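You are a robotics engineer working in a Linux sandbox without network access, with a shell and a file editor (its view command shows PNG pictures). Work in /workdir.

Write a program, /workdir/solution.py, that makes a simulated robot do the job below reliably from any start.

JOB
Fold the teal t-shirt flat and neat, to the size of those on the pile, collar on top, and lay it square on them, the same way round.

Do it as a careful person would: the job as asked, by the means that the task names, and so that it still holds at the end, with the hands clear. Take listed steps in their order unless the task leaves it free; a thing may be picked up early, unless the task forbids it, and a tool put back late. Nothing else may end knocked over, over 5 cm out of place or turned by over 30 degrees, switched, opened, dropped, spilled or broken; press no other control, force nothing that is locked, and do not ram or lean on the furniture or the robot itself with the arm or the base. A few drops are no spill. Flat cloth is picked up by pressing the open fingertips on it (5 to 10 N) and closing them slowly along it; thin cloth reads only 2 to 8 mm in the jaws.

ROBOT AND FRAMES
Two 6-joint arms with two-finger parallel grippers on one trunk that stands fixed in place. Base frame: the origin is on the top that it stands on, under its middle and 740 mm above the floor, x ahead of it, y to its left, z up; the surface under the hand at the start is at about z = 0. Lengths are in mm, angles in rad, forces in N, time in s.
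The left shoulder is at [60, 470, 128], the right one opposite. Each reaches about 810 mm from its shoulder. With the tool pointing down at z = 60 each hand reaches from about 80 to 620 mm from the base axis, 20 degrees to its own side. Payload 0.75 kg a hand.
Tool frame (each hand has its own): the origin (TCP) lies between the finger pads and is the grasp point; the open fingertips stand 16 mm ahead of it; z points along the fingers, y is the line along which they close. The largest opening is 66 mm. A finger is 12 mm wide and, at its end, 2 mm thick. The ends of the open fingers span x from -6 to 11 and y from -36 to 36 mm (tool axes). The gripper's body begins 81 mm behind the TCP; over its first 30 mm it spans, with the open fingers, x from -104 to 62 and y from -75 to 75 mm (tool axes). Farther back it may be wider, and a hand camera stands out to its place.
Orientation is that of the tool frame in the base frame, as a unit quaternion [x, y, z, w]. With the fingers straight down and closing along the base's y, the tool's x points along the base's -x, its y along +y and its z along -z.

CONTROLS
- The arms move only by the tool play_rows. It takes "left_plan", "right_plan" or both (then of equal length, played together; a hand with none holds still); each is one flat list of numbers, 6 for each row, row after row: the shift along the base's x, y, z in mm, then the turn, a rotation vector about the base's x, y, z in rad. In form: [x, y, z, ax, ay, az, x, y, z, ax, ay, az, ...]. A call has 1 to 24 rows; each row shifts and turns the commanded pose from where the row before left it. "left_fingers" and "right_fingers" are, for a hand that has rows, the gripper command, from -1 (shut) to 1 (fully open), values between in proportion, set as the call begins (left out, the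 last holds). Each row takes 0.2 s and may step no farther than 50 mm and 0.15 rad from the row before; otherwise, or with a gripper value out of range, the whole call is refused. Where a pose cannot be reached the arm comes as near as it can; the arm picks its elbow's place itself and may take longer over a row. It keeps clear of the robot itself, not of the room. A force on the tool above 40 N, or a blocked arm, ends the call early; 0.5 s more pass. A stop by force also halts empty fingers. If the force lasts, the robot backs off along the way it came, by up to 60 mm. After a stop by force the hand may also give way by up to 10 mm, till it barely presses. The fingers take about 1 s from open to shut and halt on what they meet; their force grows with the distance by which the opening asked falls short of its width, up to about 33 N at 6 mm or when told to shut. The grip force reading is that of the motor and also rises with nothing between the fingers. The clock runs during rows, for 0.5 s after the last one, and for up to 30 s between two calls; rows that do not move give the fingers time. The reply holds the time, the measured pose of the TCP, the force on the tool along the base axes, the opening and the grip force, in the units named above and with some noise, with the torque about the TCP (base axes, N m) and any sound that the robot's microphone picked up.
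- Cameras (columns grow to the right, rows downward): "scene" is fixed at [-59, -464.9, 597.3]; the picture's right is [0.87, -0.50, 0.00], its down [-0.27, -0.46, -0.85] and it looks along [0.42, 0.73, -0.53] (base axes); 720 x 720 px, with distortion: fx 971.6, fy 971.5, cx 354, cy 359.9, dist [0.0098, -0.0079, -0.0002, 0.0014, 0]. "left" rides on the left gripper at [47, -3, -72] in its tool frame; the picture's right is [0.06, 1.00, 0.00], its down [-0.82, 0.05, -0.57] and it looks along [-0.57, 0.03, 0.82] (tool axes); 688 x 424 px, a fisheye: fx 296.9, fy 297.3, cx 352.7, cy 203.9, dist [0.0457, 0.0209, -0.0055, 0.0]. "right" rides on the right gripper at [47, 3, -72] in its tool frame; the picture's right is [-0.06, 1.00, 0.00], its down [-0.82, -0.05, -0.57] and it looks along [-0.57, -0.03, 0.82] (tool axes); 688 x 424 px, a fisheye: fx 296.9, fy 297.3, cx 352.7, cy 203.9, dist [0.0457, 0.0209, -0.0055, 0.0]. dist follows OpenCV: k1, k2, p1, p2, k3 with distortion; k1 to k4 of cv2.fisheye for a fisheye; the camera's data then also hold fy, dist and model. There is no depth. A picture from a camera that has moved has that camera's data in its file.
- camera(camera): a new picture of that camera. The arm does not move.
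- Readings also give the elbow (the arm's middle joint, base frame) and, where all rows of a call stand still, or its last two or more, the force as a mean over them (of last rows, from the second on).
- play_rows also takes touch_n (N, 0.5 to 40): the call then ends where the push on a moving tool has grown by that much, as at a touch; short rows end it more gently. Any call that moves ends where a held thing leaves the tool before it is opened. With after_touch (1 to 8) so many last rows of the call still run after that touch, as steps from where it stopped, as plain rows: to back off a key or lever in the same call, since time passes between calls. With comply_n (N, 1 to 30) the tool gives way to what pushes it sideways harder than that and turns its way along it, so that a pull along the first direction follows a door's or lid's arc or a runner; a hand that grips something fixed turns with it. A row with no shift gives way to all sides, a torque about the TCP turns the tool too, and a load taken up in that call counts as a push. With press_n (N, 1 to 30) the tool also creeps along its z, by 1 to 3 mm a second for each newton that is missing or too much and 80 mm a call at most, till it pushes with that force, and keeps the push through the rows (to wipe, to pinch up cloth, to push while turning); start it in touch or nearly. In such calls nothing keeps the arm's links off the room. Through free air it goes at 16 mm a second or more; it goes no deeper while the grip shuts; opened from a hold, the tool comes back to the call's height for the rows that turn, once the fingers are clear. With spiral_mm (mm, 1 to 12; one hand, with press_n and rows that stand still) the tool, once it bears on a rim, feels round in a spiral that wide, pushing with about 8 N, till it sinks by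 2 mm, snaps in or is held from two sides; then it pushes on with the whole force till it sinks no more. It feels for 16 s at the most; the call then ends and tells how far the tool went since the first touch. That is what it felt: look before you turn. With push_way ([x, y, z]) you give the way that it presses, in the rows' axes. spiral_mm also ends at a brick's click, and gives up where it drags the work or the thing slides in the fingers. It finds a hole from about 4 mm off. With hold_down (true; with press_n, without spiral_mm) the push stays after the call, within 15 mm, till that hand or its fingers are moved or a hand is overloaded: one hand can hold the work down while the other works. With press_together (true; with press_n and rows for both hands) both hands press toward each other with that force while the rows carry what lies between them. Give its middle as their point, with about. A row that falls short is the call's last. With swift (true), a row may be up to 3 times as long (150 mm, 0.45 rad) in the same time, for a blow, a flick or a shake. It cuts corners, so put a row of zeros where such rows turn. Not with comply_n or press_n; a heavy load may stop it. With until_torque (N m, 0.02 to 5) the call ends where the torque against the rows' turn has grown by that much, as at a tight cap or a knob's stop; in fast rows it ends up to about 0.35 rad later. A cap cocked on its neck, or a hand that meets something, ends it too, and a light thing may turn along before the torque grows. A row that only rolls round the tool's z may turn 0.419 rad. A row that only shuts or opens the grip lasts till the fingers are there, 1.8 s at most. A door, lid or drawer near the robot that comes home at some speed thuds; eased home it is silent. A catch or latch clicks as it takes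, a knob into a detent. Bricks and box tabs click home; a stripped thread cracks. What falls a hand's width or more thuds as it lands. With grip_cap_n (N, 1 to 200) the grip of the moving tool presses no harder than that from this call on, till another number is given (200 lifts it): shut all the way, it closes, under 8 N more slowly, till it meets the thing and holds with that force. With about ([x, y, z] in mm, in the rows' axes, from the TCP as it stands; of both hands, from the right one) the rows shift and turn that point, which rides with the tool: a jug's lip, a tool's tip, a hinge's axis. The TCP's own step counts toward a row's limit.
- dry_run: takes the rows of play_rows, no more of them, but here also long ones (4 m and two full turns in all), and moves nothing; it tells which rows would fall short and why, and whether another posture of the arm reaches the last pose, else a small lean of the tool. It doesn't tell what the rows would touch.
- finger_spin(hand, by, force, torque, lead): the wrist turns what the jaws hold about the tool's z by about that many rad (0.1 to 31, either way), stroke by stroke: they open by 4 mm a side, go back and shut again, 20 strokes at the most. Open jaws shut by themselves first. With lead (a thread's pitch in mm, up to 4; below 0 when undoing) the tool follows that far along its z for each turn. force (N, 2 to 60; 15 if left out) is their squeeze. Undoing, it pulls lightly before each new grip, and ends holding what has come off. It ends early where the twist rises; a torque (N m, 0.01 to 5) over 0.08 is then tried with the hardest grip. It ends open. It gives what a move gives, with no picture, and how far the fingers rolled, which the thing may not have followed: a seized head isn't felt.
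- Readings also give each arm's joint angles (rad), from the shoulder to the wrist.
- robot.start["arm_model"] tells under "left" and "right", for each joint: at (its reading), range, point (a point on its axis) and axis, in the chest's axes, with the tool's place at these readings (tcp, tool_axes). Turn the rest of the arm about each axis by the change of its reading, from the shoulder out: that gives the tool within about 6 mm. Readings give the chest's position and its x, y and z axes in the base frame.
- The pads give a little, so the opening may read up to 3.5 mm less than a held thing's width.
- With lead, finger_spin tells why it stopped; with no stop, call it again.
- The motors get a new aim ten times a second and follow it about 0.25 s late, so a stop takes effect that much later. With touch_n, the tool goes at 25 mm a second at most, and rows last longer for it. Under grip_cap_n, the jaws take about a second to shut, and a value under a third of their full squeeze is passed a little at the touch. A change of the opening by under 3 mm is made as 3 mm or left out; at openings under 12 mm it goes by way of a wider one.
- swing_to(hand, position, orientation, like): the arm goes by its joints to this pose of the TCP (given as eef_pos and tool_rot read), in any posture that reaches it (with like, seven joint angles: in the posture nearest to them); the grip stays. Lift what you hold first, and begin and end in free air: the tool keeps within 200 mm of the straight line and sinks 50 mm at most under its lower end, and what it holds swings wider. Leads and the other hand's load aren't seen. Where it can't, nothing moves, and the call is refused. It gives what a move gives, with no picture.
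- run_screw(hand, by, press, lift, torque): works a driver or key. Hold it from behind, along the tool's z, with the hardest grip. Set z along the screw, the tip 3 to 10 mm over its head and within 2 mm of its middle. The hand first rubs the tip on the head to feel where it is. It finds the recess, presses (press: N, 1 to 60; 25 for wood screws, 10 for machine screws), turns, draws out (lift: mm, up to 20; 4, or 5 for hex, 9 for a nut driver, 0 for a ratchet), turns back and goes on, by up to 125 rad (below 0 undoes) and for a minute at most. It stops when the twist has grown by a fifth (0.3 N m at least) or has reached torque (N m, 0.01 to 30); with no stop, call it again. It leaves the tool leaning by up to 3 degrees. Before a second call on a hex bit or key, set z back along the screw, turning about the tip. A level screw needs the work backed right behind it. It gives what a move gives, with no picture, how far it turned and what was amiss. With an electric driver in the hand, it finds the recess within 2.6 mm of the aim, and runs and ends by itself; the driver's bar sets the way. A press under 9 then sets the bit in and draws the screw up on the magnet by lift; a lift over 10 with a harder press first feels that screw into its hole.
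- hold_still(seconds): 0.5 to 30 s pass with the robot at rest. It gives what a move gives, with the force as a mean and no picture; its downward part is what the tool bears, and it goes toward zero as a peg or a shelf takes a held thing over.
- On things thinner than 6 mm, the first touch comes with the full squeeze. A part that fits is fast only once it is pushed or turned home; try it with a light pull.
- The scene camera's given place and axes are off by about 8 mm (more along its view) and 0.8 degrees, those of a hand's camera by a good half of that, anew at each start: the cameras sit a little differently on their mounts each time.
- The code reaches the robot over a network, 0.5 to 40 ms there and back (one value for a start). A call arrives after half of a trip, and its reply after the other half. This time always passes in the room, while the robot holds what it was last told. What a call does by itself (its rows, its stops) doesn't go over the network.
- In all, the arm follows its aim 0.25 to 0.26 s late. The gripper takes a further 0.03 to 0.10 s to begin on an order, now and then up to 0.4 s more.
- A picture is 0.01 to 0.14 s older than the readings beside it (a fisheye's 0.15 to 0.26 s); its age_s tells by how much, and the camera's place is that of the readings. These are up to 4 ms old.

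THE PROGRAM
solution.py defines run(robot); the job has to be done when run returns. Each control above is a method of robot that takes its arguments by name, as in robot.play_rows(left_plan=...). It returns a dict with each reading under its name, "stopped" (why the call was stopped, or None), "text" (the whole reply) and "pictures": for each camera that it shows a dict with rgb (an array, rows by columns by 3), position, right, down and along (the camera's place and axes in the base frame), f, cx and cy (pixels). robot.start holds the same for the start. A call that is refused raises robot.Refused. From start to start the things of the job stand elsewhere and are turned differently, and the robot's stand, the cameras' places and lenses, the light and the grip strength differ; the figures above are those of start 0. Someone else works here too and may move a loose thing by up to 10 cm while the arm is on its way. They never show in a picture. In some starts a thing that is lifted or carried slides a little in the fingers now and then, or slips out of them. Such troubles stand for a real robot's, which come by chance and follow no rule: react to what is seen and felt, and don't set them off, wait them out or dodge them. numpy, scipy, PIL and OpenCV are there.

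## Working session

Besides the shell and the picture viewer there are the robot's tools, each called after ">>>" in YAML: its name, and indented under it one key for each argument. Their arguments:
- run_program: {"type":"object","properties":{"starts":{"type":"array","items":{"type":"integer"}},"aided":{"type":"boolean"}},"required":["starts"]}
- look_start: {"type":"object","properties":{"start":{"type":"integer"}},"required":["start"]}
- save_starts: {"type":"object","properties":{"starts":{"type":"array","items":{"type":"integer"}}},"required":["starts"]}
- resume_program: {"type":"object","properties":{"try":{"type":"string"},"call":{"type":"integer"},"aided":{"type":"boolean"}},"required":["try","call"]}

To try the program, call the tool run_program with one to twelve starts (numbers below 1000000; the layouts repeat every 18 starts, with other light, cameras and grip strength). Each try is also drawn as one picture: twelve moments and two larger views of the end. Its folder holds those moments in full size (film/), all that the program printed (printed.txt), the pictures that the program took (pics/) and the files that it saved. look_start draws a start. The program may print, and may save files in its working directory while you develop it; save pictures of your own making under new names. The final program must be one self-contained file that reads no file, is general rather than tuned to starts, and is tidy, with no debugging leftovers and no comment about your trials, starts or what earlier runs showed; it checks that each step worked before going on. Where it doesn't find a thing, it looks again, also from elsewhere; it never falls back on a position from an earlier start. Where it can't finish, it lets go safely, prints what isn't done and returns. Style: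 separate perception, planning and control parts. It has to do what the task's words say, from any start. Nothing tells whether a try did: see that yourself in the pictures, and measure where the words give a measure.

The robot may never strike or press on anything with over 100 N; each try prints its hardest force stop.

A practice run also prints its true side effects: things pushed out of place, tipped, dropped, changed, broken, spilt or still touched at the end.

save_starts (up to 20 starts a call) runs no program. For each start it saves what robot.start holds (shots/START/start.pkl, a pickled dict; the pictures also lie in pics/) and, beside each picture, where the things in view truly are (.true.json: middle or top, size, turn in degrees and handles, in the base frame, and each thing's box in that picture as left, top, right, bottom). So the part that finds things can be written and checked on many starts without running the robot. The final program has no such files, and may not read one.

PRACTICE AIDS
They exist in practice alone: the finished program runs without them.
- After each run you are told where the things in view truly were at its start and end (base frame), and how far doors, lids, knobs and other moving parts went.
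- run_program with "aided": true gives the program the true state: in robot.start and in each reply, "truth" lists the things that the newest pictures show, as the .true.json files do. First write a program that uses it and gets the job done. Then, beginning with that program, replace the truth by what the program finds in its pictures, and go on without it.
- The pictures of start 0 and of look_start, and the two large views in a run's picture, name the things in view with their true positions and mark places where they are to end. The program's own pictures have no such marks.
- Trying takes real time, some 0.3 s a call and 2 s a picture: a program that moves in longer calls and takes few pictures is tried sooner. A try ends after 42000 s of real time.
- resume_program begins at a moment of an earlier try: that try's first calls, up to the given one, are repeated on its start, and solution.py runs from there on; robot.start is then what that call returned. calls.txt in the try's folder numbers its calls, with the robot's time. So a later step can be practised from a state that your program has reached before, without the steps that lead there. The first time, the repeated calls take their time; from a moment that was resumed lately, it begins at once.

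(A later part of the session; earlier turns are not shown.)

View /workdir/tmp/m1.jpg

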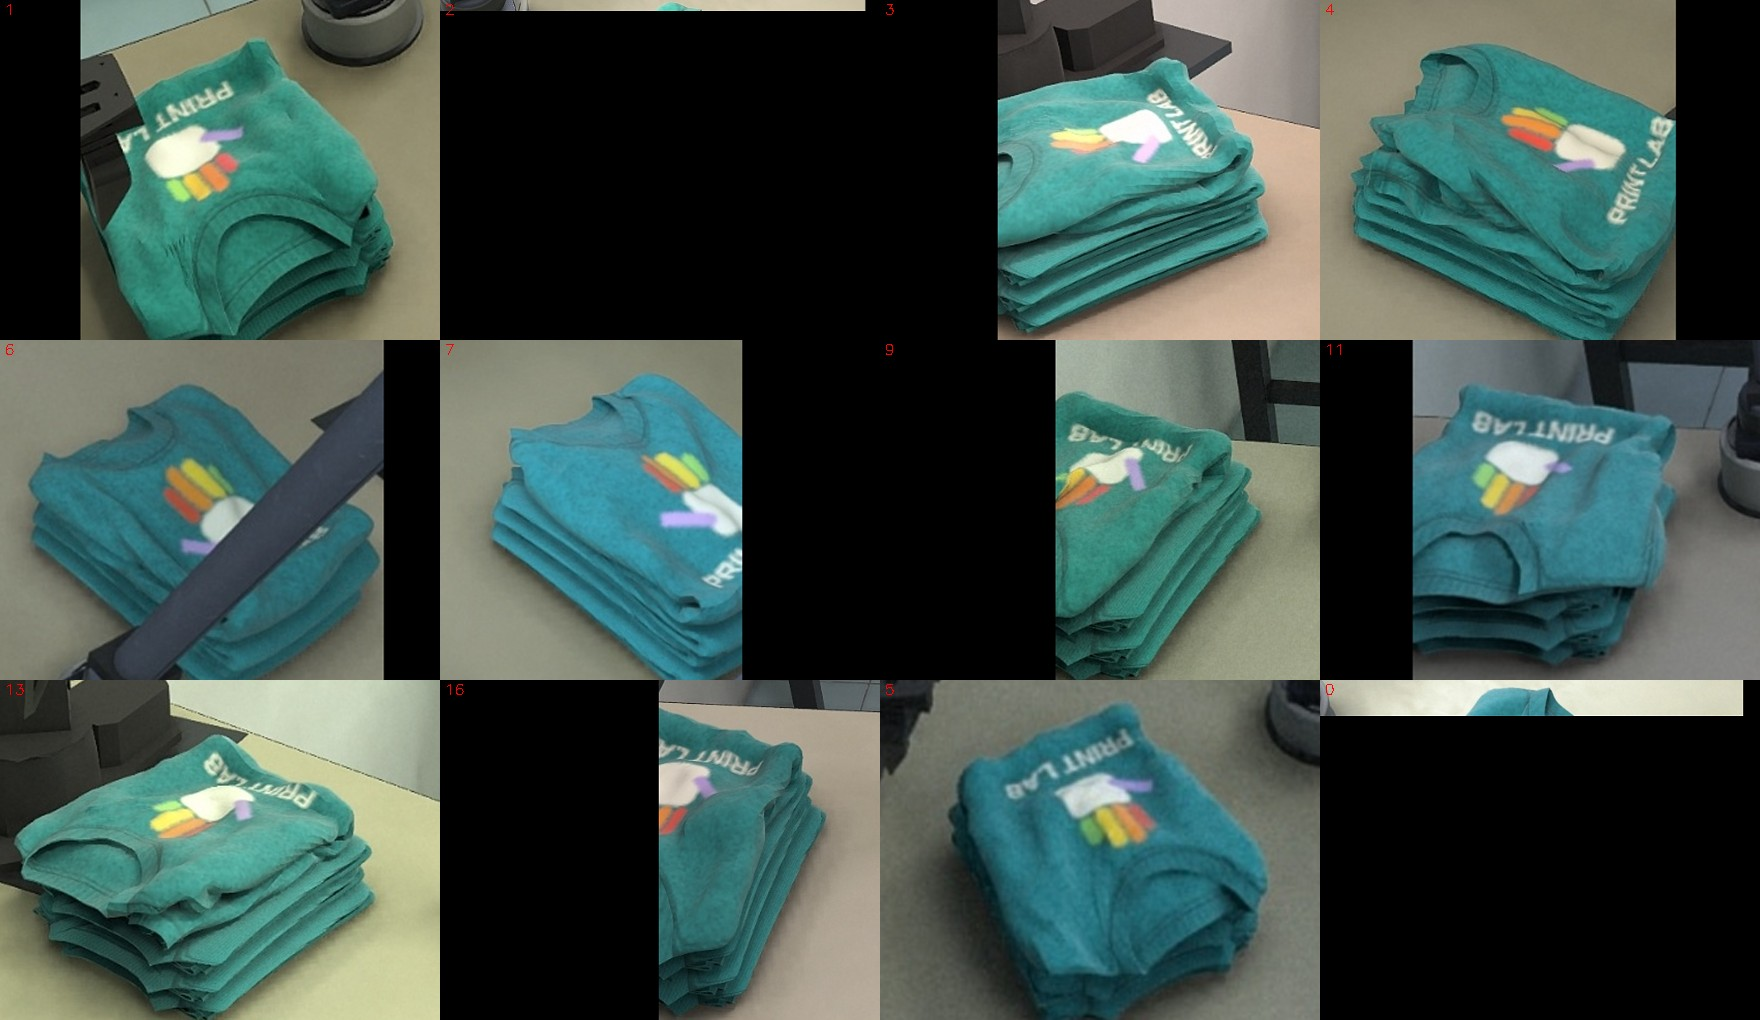

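View /workdir/tmp/m.jpg

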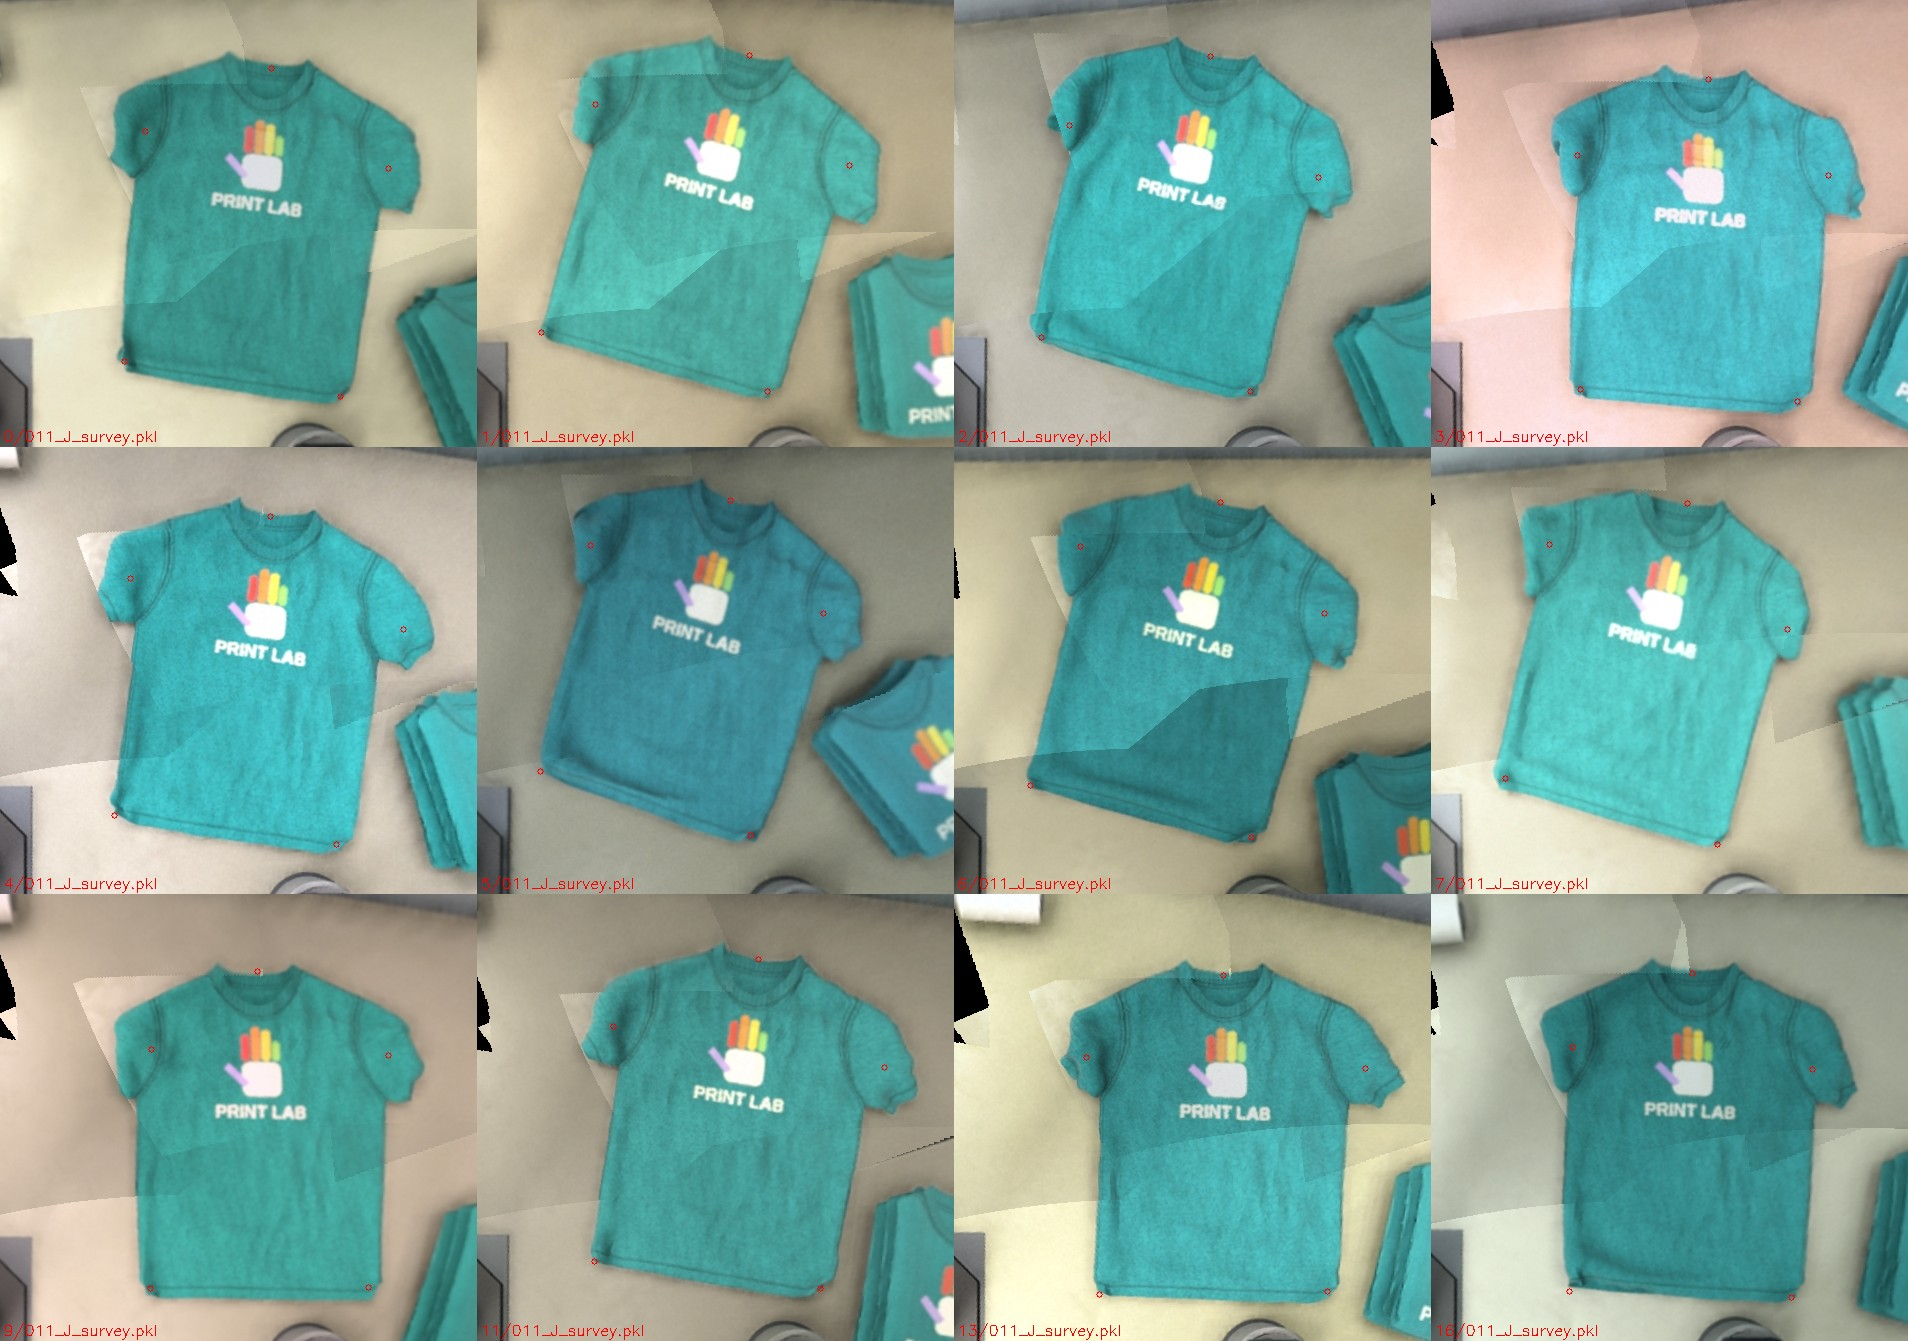

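```bash
cd /workdir/dev && wc -l src/*.py debug.py e11.py && cat src/00_head.py src/05_arm.py src/10_cameras.py
```

```text
   89 src/00_head.py
   30 src/05_arm.py
  151 src/10_cameras.py
  249 src/20_maps.py
  212 src/30_planning.py
  169 src/35_handlings.py
   70 src/40_control.py
  132 src/45_skills.py
   75 debug.py
   29 e11.py
 1206 total
"""Fold the crumpled t-shirt like those on the pile and lay it on them.

Lengths are in mm, angles in degrees, all in the base frame unless said otherwise.
"""
import itertools
import math
from dataclasses import dataclass, field, replace

import cv2
import numpy as np
from scipy import ndimage
from scipy.optimize import least_squares
from scipy.spatial.transform import Rotation as Rot

HANDS = ('left', 'right')
TIP = 16.0  # the fingertips stand this far ahead of the TCP
UP = np.array([0.0, 0.0, 1.0])


class Trouble(Exception):
    """A step did not work out; the job goes on from a new look."""


def unit(v):
    return np.asarray(v, float) / (np.linalg.norm(v, axis=-1, keepdims=True) + 1e-9)


def dot(a, b):
    return (a * b).sum(-1)


def heading(v):
    return math.degrees(math.atan2(v[1], v[0]))


def towards(angle):
    return np.array([math.cos(math.radians(angle)), math.sin(math.radians(angle))])


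def left_of(v):
    return np.array([-v[1], v[0]])


def wrap(angle):
    return (angle + 180) % 360 - 180


def distance(a, b):
    return float(np.linalg.norm(np.subtract(a, b)))


@dataclass
class Frame:
    """A place and a direction on the table: a ahead along it, b to its left."""
    origin: np.ndarray
    angle: float

    @property
    def ahead(self):
        return towards(self.angle)

    @property
    def left(self):
        return left_of(self.ahead)

    def point(self, a, b=0.0):
        return self.origin + np.multiply.outer(a, self.ahead) + np.multiply.outer(b, self.left)

    def local(self, points):
        return (np.asarray(points)[..., :2] - self.origin) @ np.c_[self.ahead, self.left]


@dataclass
class Pile:
    """The top shirt of the pile; its frame lies in its middle and points to the collar."""
    frame: Frame
    length: float
    width: float
    top: float
    look: np.ndarray = None


@dataclass
class Room:
    """What is known of the surroundings; the wall's frame lies at its foot and points into it."""
    table: float = 0.0
    wall: Frame = field(default_factory=lambda: Frame(np.array([530.0, 0.0]), 0.0))
    pile: Pile = None



# ---------------------------------------------------------------- the arms' geometry

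SHOULDER = {'left': np.array([60.0, 470.0, 128.0]), 'right': np.array([60.0, -470.0, 128.0])}
UPPER_ARM, FOREARM, WRIST = 305.9, 300.0, 199.8


def arm_links(hand, tcp, fingers):
    """Elbow, wrist and the elbow's axis, for TCP places and directions of the fingers."""
    wrist = tcp - WRIST * fingers
    reach = wrist - SHOULDER[hand]
    span = np.clip(np.linalg.norm(reach, axis=-1, keepdims=True), 50, UPPER_ARM + FOREARM - 0.01)
    along = (UPPER_ARM ** 2 - FOREARM ** 2 + span ** 2) / (2 * span)
    hinge = unit(np.cross(UP, reach))
    elbow = SHOULDER[hand] + along * unit(reach) + np.sqrt(UPPER_ARM ** 2 - along ** 2) * np.cross(unit(reach), hinge)
    return elbow, wrist, hinge


def turn_joints(hand, tcp, tool, angles):
    """Where the tool gets to when the six joints turn on by these angles."""
    fingers = tool.apply(UP)
    elbow, wrist, hinge = arm_links(hand, tcp, fingers)
    forearm = unit(wrist - elbow)
    joints = [(SHOULDER[hand], UP), (SHOULDER[hand], hinge), (elbow, hinge),
              (wrist, forearm), (wrist, unit(np.cross(forearm, fingers))), (wrist, fingers)]
    for (point, axis), angle in zip(joints[::-1], angles[::-1]):
        turn = Rot.from_rotvec(axis * angle, degrees=True)
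        tcp, tool = point + turn.apply(tcp - point), turn * tool
    return tcp, tool

# ---------------------------------------------------------------- perception: cameras

FINGER_CORNERS = np.array([[6.0, -33.5, TIP], [6.0, 33.5, TIP]])  # of the open fingers, in tool axes
LENS_RADIUS = 330.0  # px
CLOTH = 0.17  # the shirt's teal lies about 0.4 above the table's


@dataclass
class View:
    """A hand camera's picture, with the camera's pose and the tool's."""
    hand: str
    rgb: np.ndarray
    position: np.ndarray
    axes: np.ndarray
    lens: dict
    tcp: np.ndarray
    tool: Rot
    clear: np.ndarray = None

    @classmethod
    def of(cls, hand, picture, tcp, tool):
        lens = {k: picture[k] for k in ('f', 'fy', 'cx', 'cy', 'dist')}
        axes = np.array([picture[k] for k in ('right', 'down', 'along')])
        return cls(hand, picture['rgb'], np.array(picture['position']), axes, lens, tcp, tool)

    def pixels(self, points):
        x, y, z = np.moveaxis((points - self.position) @ self.axes.T, -1, 0)
        out = np.hypot(x, y) + 1e-9
        angle = np.minimum(np.arctan2(out, z), 1.4)
        scale = angle * np.polyval(np.r_[self.lens['dist'][::-1], 1], angle ** 2) / out
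        return np.stack([self.lens['f'] * x * scale + self.lens['cx'], self.lens['fy'] * y * scale + self.lens['cy']], -1)

    def sample(self, image, points):
        uv = self.pixels(points).astype(np.float32)
        return cv2.remap(image, uv[..., 0], uv[..., 1], cv2.INTER_LINEAR)


@dataclass
class Mount:
    """What is learnt about a hand's camera and the arm that carries it."""
    clear: np.ndarray  # the pixels that the fingers leave free
    tint: float  # the table's tealness
    shift: np.ndarray  # of the camera, in tool axes
    turn: np.ndarray = field(default_factory=lambda: np.zeros(3))  # of the camera, in tool axes
    offsets: np.ndarray = field(default_factory=lambda: np.zeros(6))  # of the joints from their readings

    def corrected(self, view):
        tcp, tool = turn_joints(view.hand, view.tcp, view.tool, self.offsets)
        to_tool = view.tool.inv()
        return replace(view, position=tcp + tool.apply(to_tool.apply(view.position - view.tcp) + self.shift),
                       axes=(tool * Rot.from_rotvec(self.turn, degrees=True) * to_tool).apply(view.axes),
                       tcp=tcp, tool=tool, clear=self.clear)


def tealness(rgb):
    red, green = rgb[..., 0].astype(np.float32), rgb[..., 1].astype(np.float32)
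    return (green - red) / (green + red + 15)


def find_mount(views):
    """Measures the mount by the fingertips: they are what stays dark in all views of one camera."""
    first = views[0]
    greens = [cv2.GaussianBlur(v.rgb[..., 1].astype(np.float32), (0, 0), 0.7) for v in views]
    light = np.max([g / np.median(g[20:260, 270:440]) for g in greens], 0)
    corners = first.tcp + first.tool.apply(FINGER_CORNERS)
    row, col = np.indices(light.shape)
    clear = (np.hypot(col - first.lens['cx'], row - first.lens['cy']) < LENS_RADIUS).astype(np.uint8)
    seen = []
    for (u, v), outward in zip(first.pixels(corners), (-1, 1)):
        near = np.hypot(col - u - 10 * outward, row - v - 10) < 48
        level = np.mean(np.percentile(light[near], [12, 60]))
        labels, _ = ndimage.label(ndimage.binary_opening(near & (light < level), iterations=1))
        finger = labels == 1 + np.argmax(np.bincount(labels.ravel())[1:])
        reach = np.where(finger, -row - 0.7 * outward * col, -np.inf)
        corner = np.array(np.unravel_index(reach.argmax(), reach.shape)[::-1], float)
        seen.append(corner)
        outline = np.array([[-5, -6], [-10, 28], [38, 300], [400, 300], [400, 48], [145, 46]]) * [outward, 1] + corner
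        cv2.fillPoly(clear, [outline.astype(np.int32)], 0)

    def misses(shift):
        return np.r_[(first.pixels(corners - first.tool.apply(shift)) - seen).ravel(), shift / 4]

    table = np.concatenate([tealness(v.rgb)[20:260, 270:440].ravel() for v in views])
    return Mount(clear, float(np.median(table[table < 0.12])), least_squares(misses, np.zeros(3)).x)


def landmarks(view, height=30.0):
    """Small features of a view, as their rough places and their descriptors."""
    chart = Chart.around(Frame(np.array([250.0, 0.0]), 0.0), 720, 1000, 1.0)
    points = chart.points(height)
    grey = view.sample(cv2.cvtColor(view.rgb, cv2.COLOR_RGB2GRAY), points)
    usable = cv2.erode(view.sample(view.clear, points), np.ones((9, 9)))
    sift = cv2.SIFT_create(contrastThreshold=0.008)
    spots = list({(round(k.pt[0]), round(k.pt[1])): k for k in sift.detect(grey, usable)}.values())
    for spot in spots:
        spot.angle = 0
    spots, descriptors = sift.compute(grey, spots)
    places = chart.place(np.array([k.pt[::-1] for k in spots]).reshape(-1, 2))
    return np.c_[places, np.full(len(places), height)], descriptors


def match_landmarks(views):
    """Pairs of rays (in their cameras' axes) that show the same feature, with the numbers of their views."""
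    found = [landmarks(v) for v in views]
    rays = [unit(places - v.position) @ v.axes.T for v, (places, _) in zip(views, found)]
    pairs = []
    for (i, (places_i, looks_i)), (j, (places_j, looks_j)) in itertools.combinations(enumerate(found), 2):
        if distance(views[i].position, views[j].position) < 50 or min(len(places_i), len(places_j)) < 2:
            continue
        for best, second in cv2.BFMatcher().knnMatch(looks_i, looks_j, k=2):
            if best.distance < 0.7 * second.distance and distance(places_i[best.queryIdx], places_j[best.trainIdx]) < 110:
                pairs.append((i, j, rays[i][best.queryIdx], rays[j][best.trainIdx]))
    if len(pairs) < 40:
        raise Trouble('the views have too little in common')
    return [np.array(column) for column in zip(*pairs)]


def cross_rays(views, pairs):
    """By how many pixels each pair of rays misses, and where they come closest."""
    first, second, rays_a, rays_b = pairs
    eyes, axes = np.array([v.position for v in views]), np.array([v.axes for v in views])
    a, b = np.einsum('ni,nij->nj', rays_a, axes[first]), np.einsum('ni,nij->nj', rays_b, axes[second])
    base = eyes[second] - eyes[first]
    miss = 150 * (dot(unit(np.cross(a, base)), b) - dot(unit(np.cross(b, base)), a))
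    cos = dot(a, b)
    depth = (dot(base, a) - cos * dot(base, b)) / (1 - cos ** 2 + 1e-9)
    return miss, eyes[first] + a * depth[:, None]


def adjust_mounts(views, mounts):
    """The mounts with which the views agree best, and the places of the features in them."""
    pairs = match_landmarks([mounts[v.hand].corrected(v) for v in views])
    likely = np.array([0.5, 0.5, 0.5, 1.0, 0.5, 0.5, 2.5, 2.5, 2.5])

    def adjusted(x):
        return {h: replace(mounts[h], turn=e[:3], offsets=e[3:]) for h, e in zip(HANDS, x.reshape(2, -1) * likely)}

    def crossed(x):
        trial = adjusted(x)
        return cross_rays([trial[v.hand].corrected(v) for v in views], pairs)

    def residuals(x, scale):
        miss = crossed(x)[0]
        return np.r_[np.sign(miss) * np.sqrt(np.log1p((miss / scale) ** 2)), x]

    x = np.zeros(2 * len(likely))
    for scale in (10, 4, 2, 1):
        x = least_squares(residuals, x, args=(scale,), max_nfev=8).x
    miss, places = crossed(x)
    return adjusted(x), places[abs(miss) < 1]
```

```bash
cd /workdir/dev && cat src/20_maps.py
```

```text
# ---------------------------------------------------------------- perception: the table from above

@dataclass
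class Chart:
    """A grid over the table; its rows run back from the frame's origin, its columns to the right."""
    frame: Frame
    shape: tuple
    cell: float

    @classmethod
    def around(cls, frame, length, width, cell):
        shape = int(length / cell) | 1, int(width / cell) | 1
        return cls(Frame(frame.point(shape[0] // 2 * cell, shape[1] // 2 * cell), frame.angle), shape, cell)

    def place(self, index):
        return self.frame.point(-self.cell * index[..., 0], -self.cell * index[..., 1])

    def points(self, height=None):
        flat = self.place(np.moveaxis(np.indices(self.shape), 0, -1))
        return flat if height is None else np.dstack([flat, np.full(self.shape, height)])

    def sample(self, image, points):
        index = (-self.frame.local(points) / self.cell).astype(np.float32)
        values = ndimage.map_coordinates(image.astype(np.float32), np.moveaxis(index, -1, 0).reshape(2, -1), order=1)
        return values.reshape(index.shape[:-1])

    def disc(self, radius):
        size = int(2 * radius / self.cell) | 1
        return cv2.getStructuringElement(cv2.MORPH_ELLIPSE, (size, size))


@dataclass
class Map:
    """A chart filled from pictures: their colours, how teal they are, and where anything was seen."""
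    chart: Chart
    rgb: np.ndarray
    teal: np.ndarray
    known: np.ndarray

    @property
    def plain(self):
        """Cloth without print."""
        return self.known & (cv2.GaussianBlur(self.teal, (0, 0), 0.7) > CLOTH)

    @property
    def cloth(self):
        """Cloth, with the print on it."""
        return ndimage.binary_fill_holes(cv2.morphologyEx(self.plain.astype(np.uint8), cv2.MORPH_OPEN, self.chart.disc(1.5)))

    @property
    def ink(self):
        return self.cloth & self.known & (self.teal < CLOTH)


def hide_pile(view, room):
    """The view's clear pixels without those that the pile covers."""
    pile, clear = room.pile, view.clear.copy()
    a, b = pile.length / 2 + 14, pile.width / 2 + 14
    steps = np.linspace(-1, 1, 7)
    rim = np.concatenate([pile.frame.point(a * steps, s * b) for s in (-1, 1)] +
                         [pile.frame.point(s * a, b * steps) for s in (-1, 1)])
    box = np.concatenate([np.c_[rim, np.full(len(rim), z)] for z in (room.table, pile.top)])
    box = box[unit(box - view.position) @ view.axes[2] > 0.25]
    if len(box) > 2:
        cv2.fillConvexPoly(clear, cv2.convexHull(view.pixels(box).astype(np.int32)), 0)
    return clear


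def draw_map(views, mounts, chart, height, room=None):
    """Each cell is taken from the view that sees it most steeply; with room, the pile and the wall are left out."""
    points = chart.points(height)
    rgb, teal, best = np.zeros(chart.shape + (3,), np.uint8), np.zeros(chart.shape, np.float32), np.zeros(chart.shape)
    for view in views:
        clear = hide_pile(view, room) if room else view.clear
        steep = unit(view.position - points)[..., 2] * (view.sample(clear * 255, points) > 250)
        take = steep > best
        best[take] = steep[take]
        rgb[take] = view.sample(view.rgb, points)[take]
        teal[take] = tealness(rgb[take]) - mounts[view.hand].tint
    known = best > 0.3
    if room:
        known &= room.wall.local(points)[..., 0] < 5
    return Map(chart, rgb, teal * known, known)


def blob(mask, seed=None):
    """The connected part of mask that is largest, or that holds most of seed."""
    labels, count = ndimage.label(mask)
    sizes = np.bincount(labels[mask if seed is None else mask & seed], minlength=count + 1)
    if not sizes.any():
        raise Trouble('no cloth in view')
    return labels == sizes.argmax()


def find_wall(table_map):
    """The foot of the partition: the straight line beyond which the table's colour turns darker and bluer."""
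    rgb = cv2.GaussianBlur(table_map.rgb.astype(np.float32), (0, 0), 1) + 10
    blue = np.log(rgb[..., 2]) - 2 * np.log(rgb[..., 0])
    usable = cv2.erode((table_map.known & (table_map.teal < 0.25)).astype(np.uint8), table_map.chart.disc(6))
    ahead, along = np.meshgrid(np.arange(460.0, 720, 2), np.arange(-400.0, 450, 5), indexing='ij')
    best = (0.0, None)
    for angle in np.arange(-20, 20.1, 0.5):
        points = Frame(np.zeros(2), angle).point(ahead, along)
        value, valid = table_map.chart.sample(blue, points), table_map.chart.sample(usable, points) > 0.99
        step = (np.clip(value[5:] - value[:-5], -0.4, 0.4) * (valid[5:] & valid[:-5])).sum(1)
        if step.max() > best[0]:
            best = step.max(), Frame(towards(angle) * (ahead[step.argmax(), 0] + 5), angle)
    return best[1] if best[0] > 4 else None


def spread_of(mask, chart, frame):
    """Back, front, right and left edge of mask in frame; a side is where most of its length lies."""
    a, b = frame.local(chart.place(np.argwhere(mask))).T
    back, front = np.percentile(a, [0.3, 99.7])
    middle = (a > back + 0.2 * (front - back)) & (a < front - 0.2 * (front - back))
    right, left = np.percentile(b[middle], [1, 99]) + np.array([-0.01, 0.01]) * np.ptp(b[middle])
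    return back, front, right, left


def find_print_spot(table_map):
    """Where most ink lies together, and how much of it, in square mm."""
    cell = table_map.chart.cell
    ink = cv2.boxFilter(table_map.ink.astype(np.float32), -1, (int(130 / cell),) * 2, normalize=False)
    ink = cv2.GaussianBlur(ink, (0, 0), 15 / cell)
    return table_map.chart.place(np.array(np.unravel_index(ink.argmax(), ink.shape))), ink.max() * cell ** 2


def find_folded(top_map, top):
    """The folded shirt whose print shows whole; the print lies off its middle, away from the collar."""
    chart = top_map.chart
    spot, amount = find_print_spot(top_map)
    if amount < 1800:
        raise Trouble('no folded shirt in view')
    ink = top_map.ink & (np.linalg.norm(chart.points() - spot, axis=-1) < 95)
    cloth = top_map.cloth.astype(np.uint8)
    core = blob(cv2.morphologyEx(cloth, cv2.MORPH_OPEN, chart.disc(45)) > 0, ink)
    shirt = blob((cv2.dilate(core.astype(np.uint8), chart.disc(26)) & cloth) > 0, ink)
    points = chart.place(np.argwhere(shirt))
    middle = points.mean(0)
    rough = heading(middle - chart.place(np.argwhere(ink)).mean(0))

    def symmetry(angle):
        frame = Frame(middle, angle)
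        a, b = frame.local(points[::3]).T
        return chart.sample(shirt, frame.point(a, -b)).sum()

    frame = Frame(middle, max(rough + np.arange(-20, 20.1, 0.5), key=symmetry))
    back, front, right, left = spread_of(shirt, chart, frame)
    frame = Frame(frame.point((back + front) / 2, (right + left) / 2), frame.angle)
    look = chart.sample(ink, Chart.around(frame, front - back, left - right, LOOK_CELL).points())
    return Pile(frame, front - back, left - right, top, look)


LOOK_CELL = 2.0


def find_chest(table_map, pile):
    """Where the face of the pile's top shirt lies on this shirt, by their prints, and how well they match (0 to 1)."""
    spot, amount = find_print_spot(table_map)
    if amount < 500:
        return None, 0.0
    ink = cv2.GaussianBlur(table_map.ink.astype(np.float32), (0, 0), 2 / table_map.chart.cell)
    model = cv2.GaussianBlur(pile.look, (0, 0), 2 / LOOK_CELL)

    def match(angle):
        chart = Chart.around(Frame(spot, angle), pile.length + 200, pile.width + 140, LOOK_CELL)
        scores = cv2.matchTemplate(table_map.chart.sample(ink, chart.points()), model, cv2.TM_CCORR)
        index = np.array(np.unravel_index(scores.argmax(), scores.shape)) + np.array(model.shape) // 2
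        return scores.max() / (model ** 2).sum(), Frame(chart.place(index), wrap(angle))

    rough = max(map(match, np.arange(0, 360, 6.0)), key=lambda m: m[0])[1].angle
    score, frame = max(map(match, rough + np.arange(-5, 5.1, 1)), key=lambda m: m[0])
    return frame, float(score)


@dataclass
class Shirt:
    """The loose shirt as it lies."""
    map: Map
    mask: np.ndarray

    @classmethod
    def on(cls, table_map):
        mask = blob(table_map.cloth)
        if mask.sum() * table_map.chart.cell ** 2 < 8000:
            raise Trouble('the shirt is not in view')
        return cls(table_map, mask)

    @property
    def points(self):
        return self.map.chart.place(np.argwhere(self.mask))

    @property
    def area(self):
        return self.mask.sum() * self.map.chart.cell ** 2

    def extreme(self, direction, near=None, radius=np.inf):
        points = self.points
        if near is not None:
            points = points[np.linalg.norm(points - near, axis=1) < radius]
        if not len(points):
            raise Trouble('no cloth where a corner should be')
        reach = points @ direction
        return points[reach > reach.max() - 2].mean(0)

    def edge(self, near, outward, radius):
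        """Where the line through near leaves the cloth in the direction outward."""
        line = near + np.arange(-radius, radius, 0.5)[:, None] * outward
        inside = np.flatnonzero(self.map.chart.sample(self.mask, line) > 0.5)
        if not len(inside) or inside[-1] == len(line) - 1:
            raise Trouble('no edge where one should be')
        return line[inside[-1]]

    def lobe(self, corner, radius=30.0):
        points = self.points
        return points[np.linalg.norm(points - corner, axis=1) < radius].mean(0)

    def corners(self):
        """The sharper corners of its convex hull."""
        hull = cv2.approxPolyDP(cv2.convexHull(self.points.astype(np.float32)), 9, True)
        return hull[:, 0].astype(float)


def find_sleeve_ends(shirt):
    """In a heap the sleeves trail to either side of the chest, which the print marks."""
    chart = shirt.map.chart
    ink = cv2.morphologyEx(shirt.mask.astype(np.uint8), cv2.MORPH_CLOSE, chart.disc(5)) & (shirt.map.teal < CLOTH) > 0
    if ink.sum() * chart.cell ** 2 < 60:
        return None
    trail = heading(shirt.points.mean(0) - np.median(chart.place(np.argwhere(ink)), 0))
    return [shirt.lobe(shirt.extreme(towards(trail + side))) for side in (-65, 65)]


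def find_shift(before, now):
    """How far the cloth in the close map now lies from where the map before has it, and the part that still differs."""
    margin = 45
    chart = now.chart
    wide = Chart(Frame(chart.frame.point(margin, margin), chart.frame.angle),
                 tuple(n + 2 * int(margin / chart.cell) for n in chart.shape), chart.cell)
    was_known = before.chart.sample(before.known, wide.points())
    was = before.chart.sample(before.plain, wide.points()) * was_known
    cloth, bare = now.plain.astype(np.float32), (now.known & ~now.plain).astype(np.float32)
    differ = cv2.matchTemplate(was, bare, cv2.TM_CCORR) + cv2.matchTemplate(was_known - was, cloth, cv2.TM_CCORR)
    differ /= np.maximum(cv2.matchTemplate(was_known, cloth + bare, cv2.TM_CCORR), 1)
    shifts = np.moveaxis(np.indices(differ.shape), 0, -1) * chart.cell - margin
    index = np.unravel_index((differ + 2e-5 * (shifts ** 2).sum(-1)).argmin(), differ.shape)
    return Frame(np.zeros(2), chart.frame.angle).point(*shifts[index]), float(differ[index])
```

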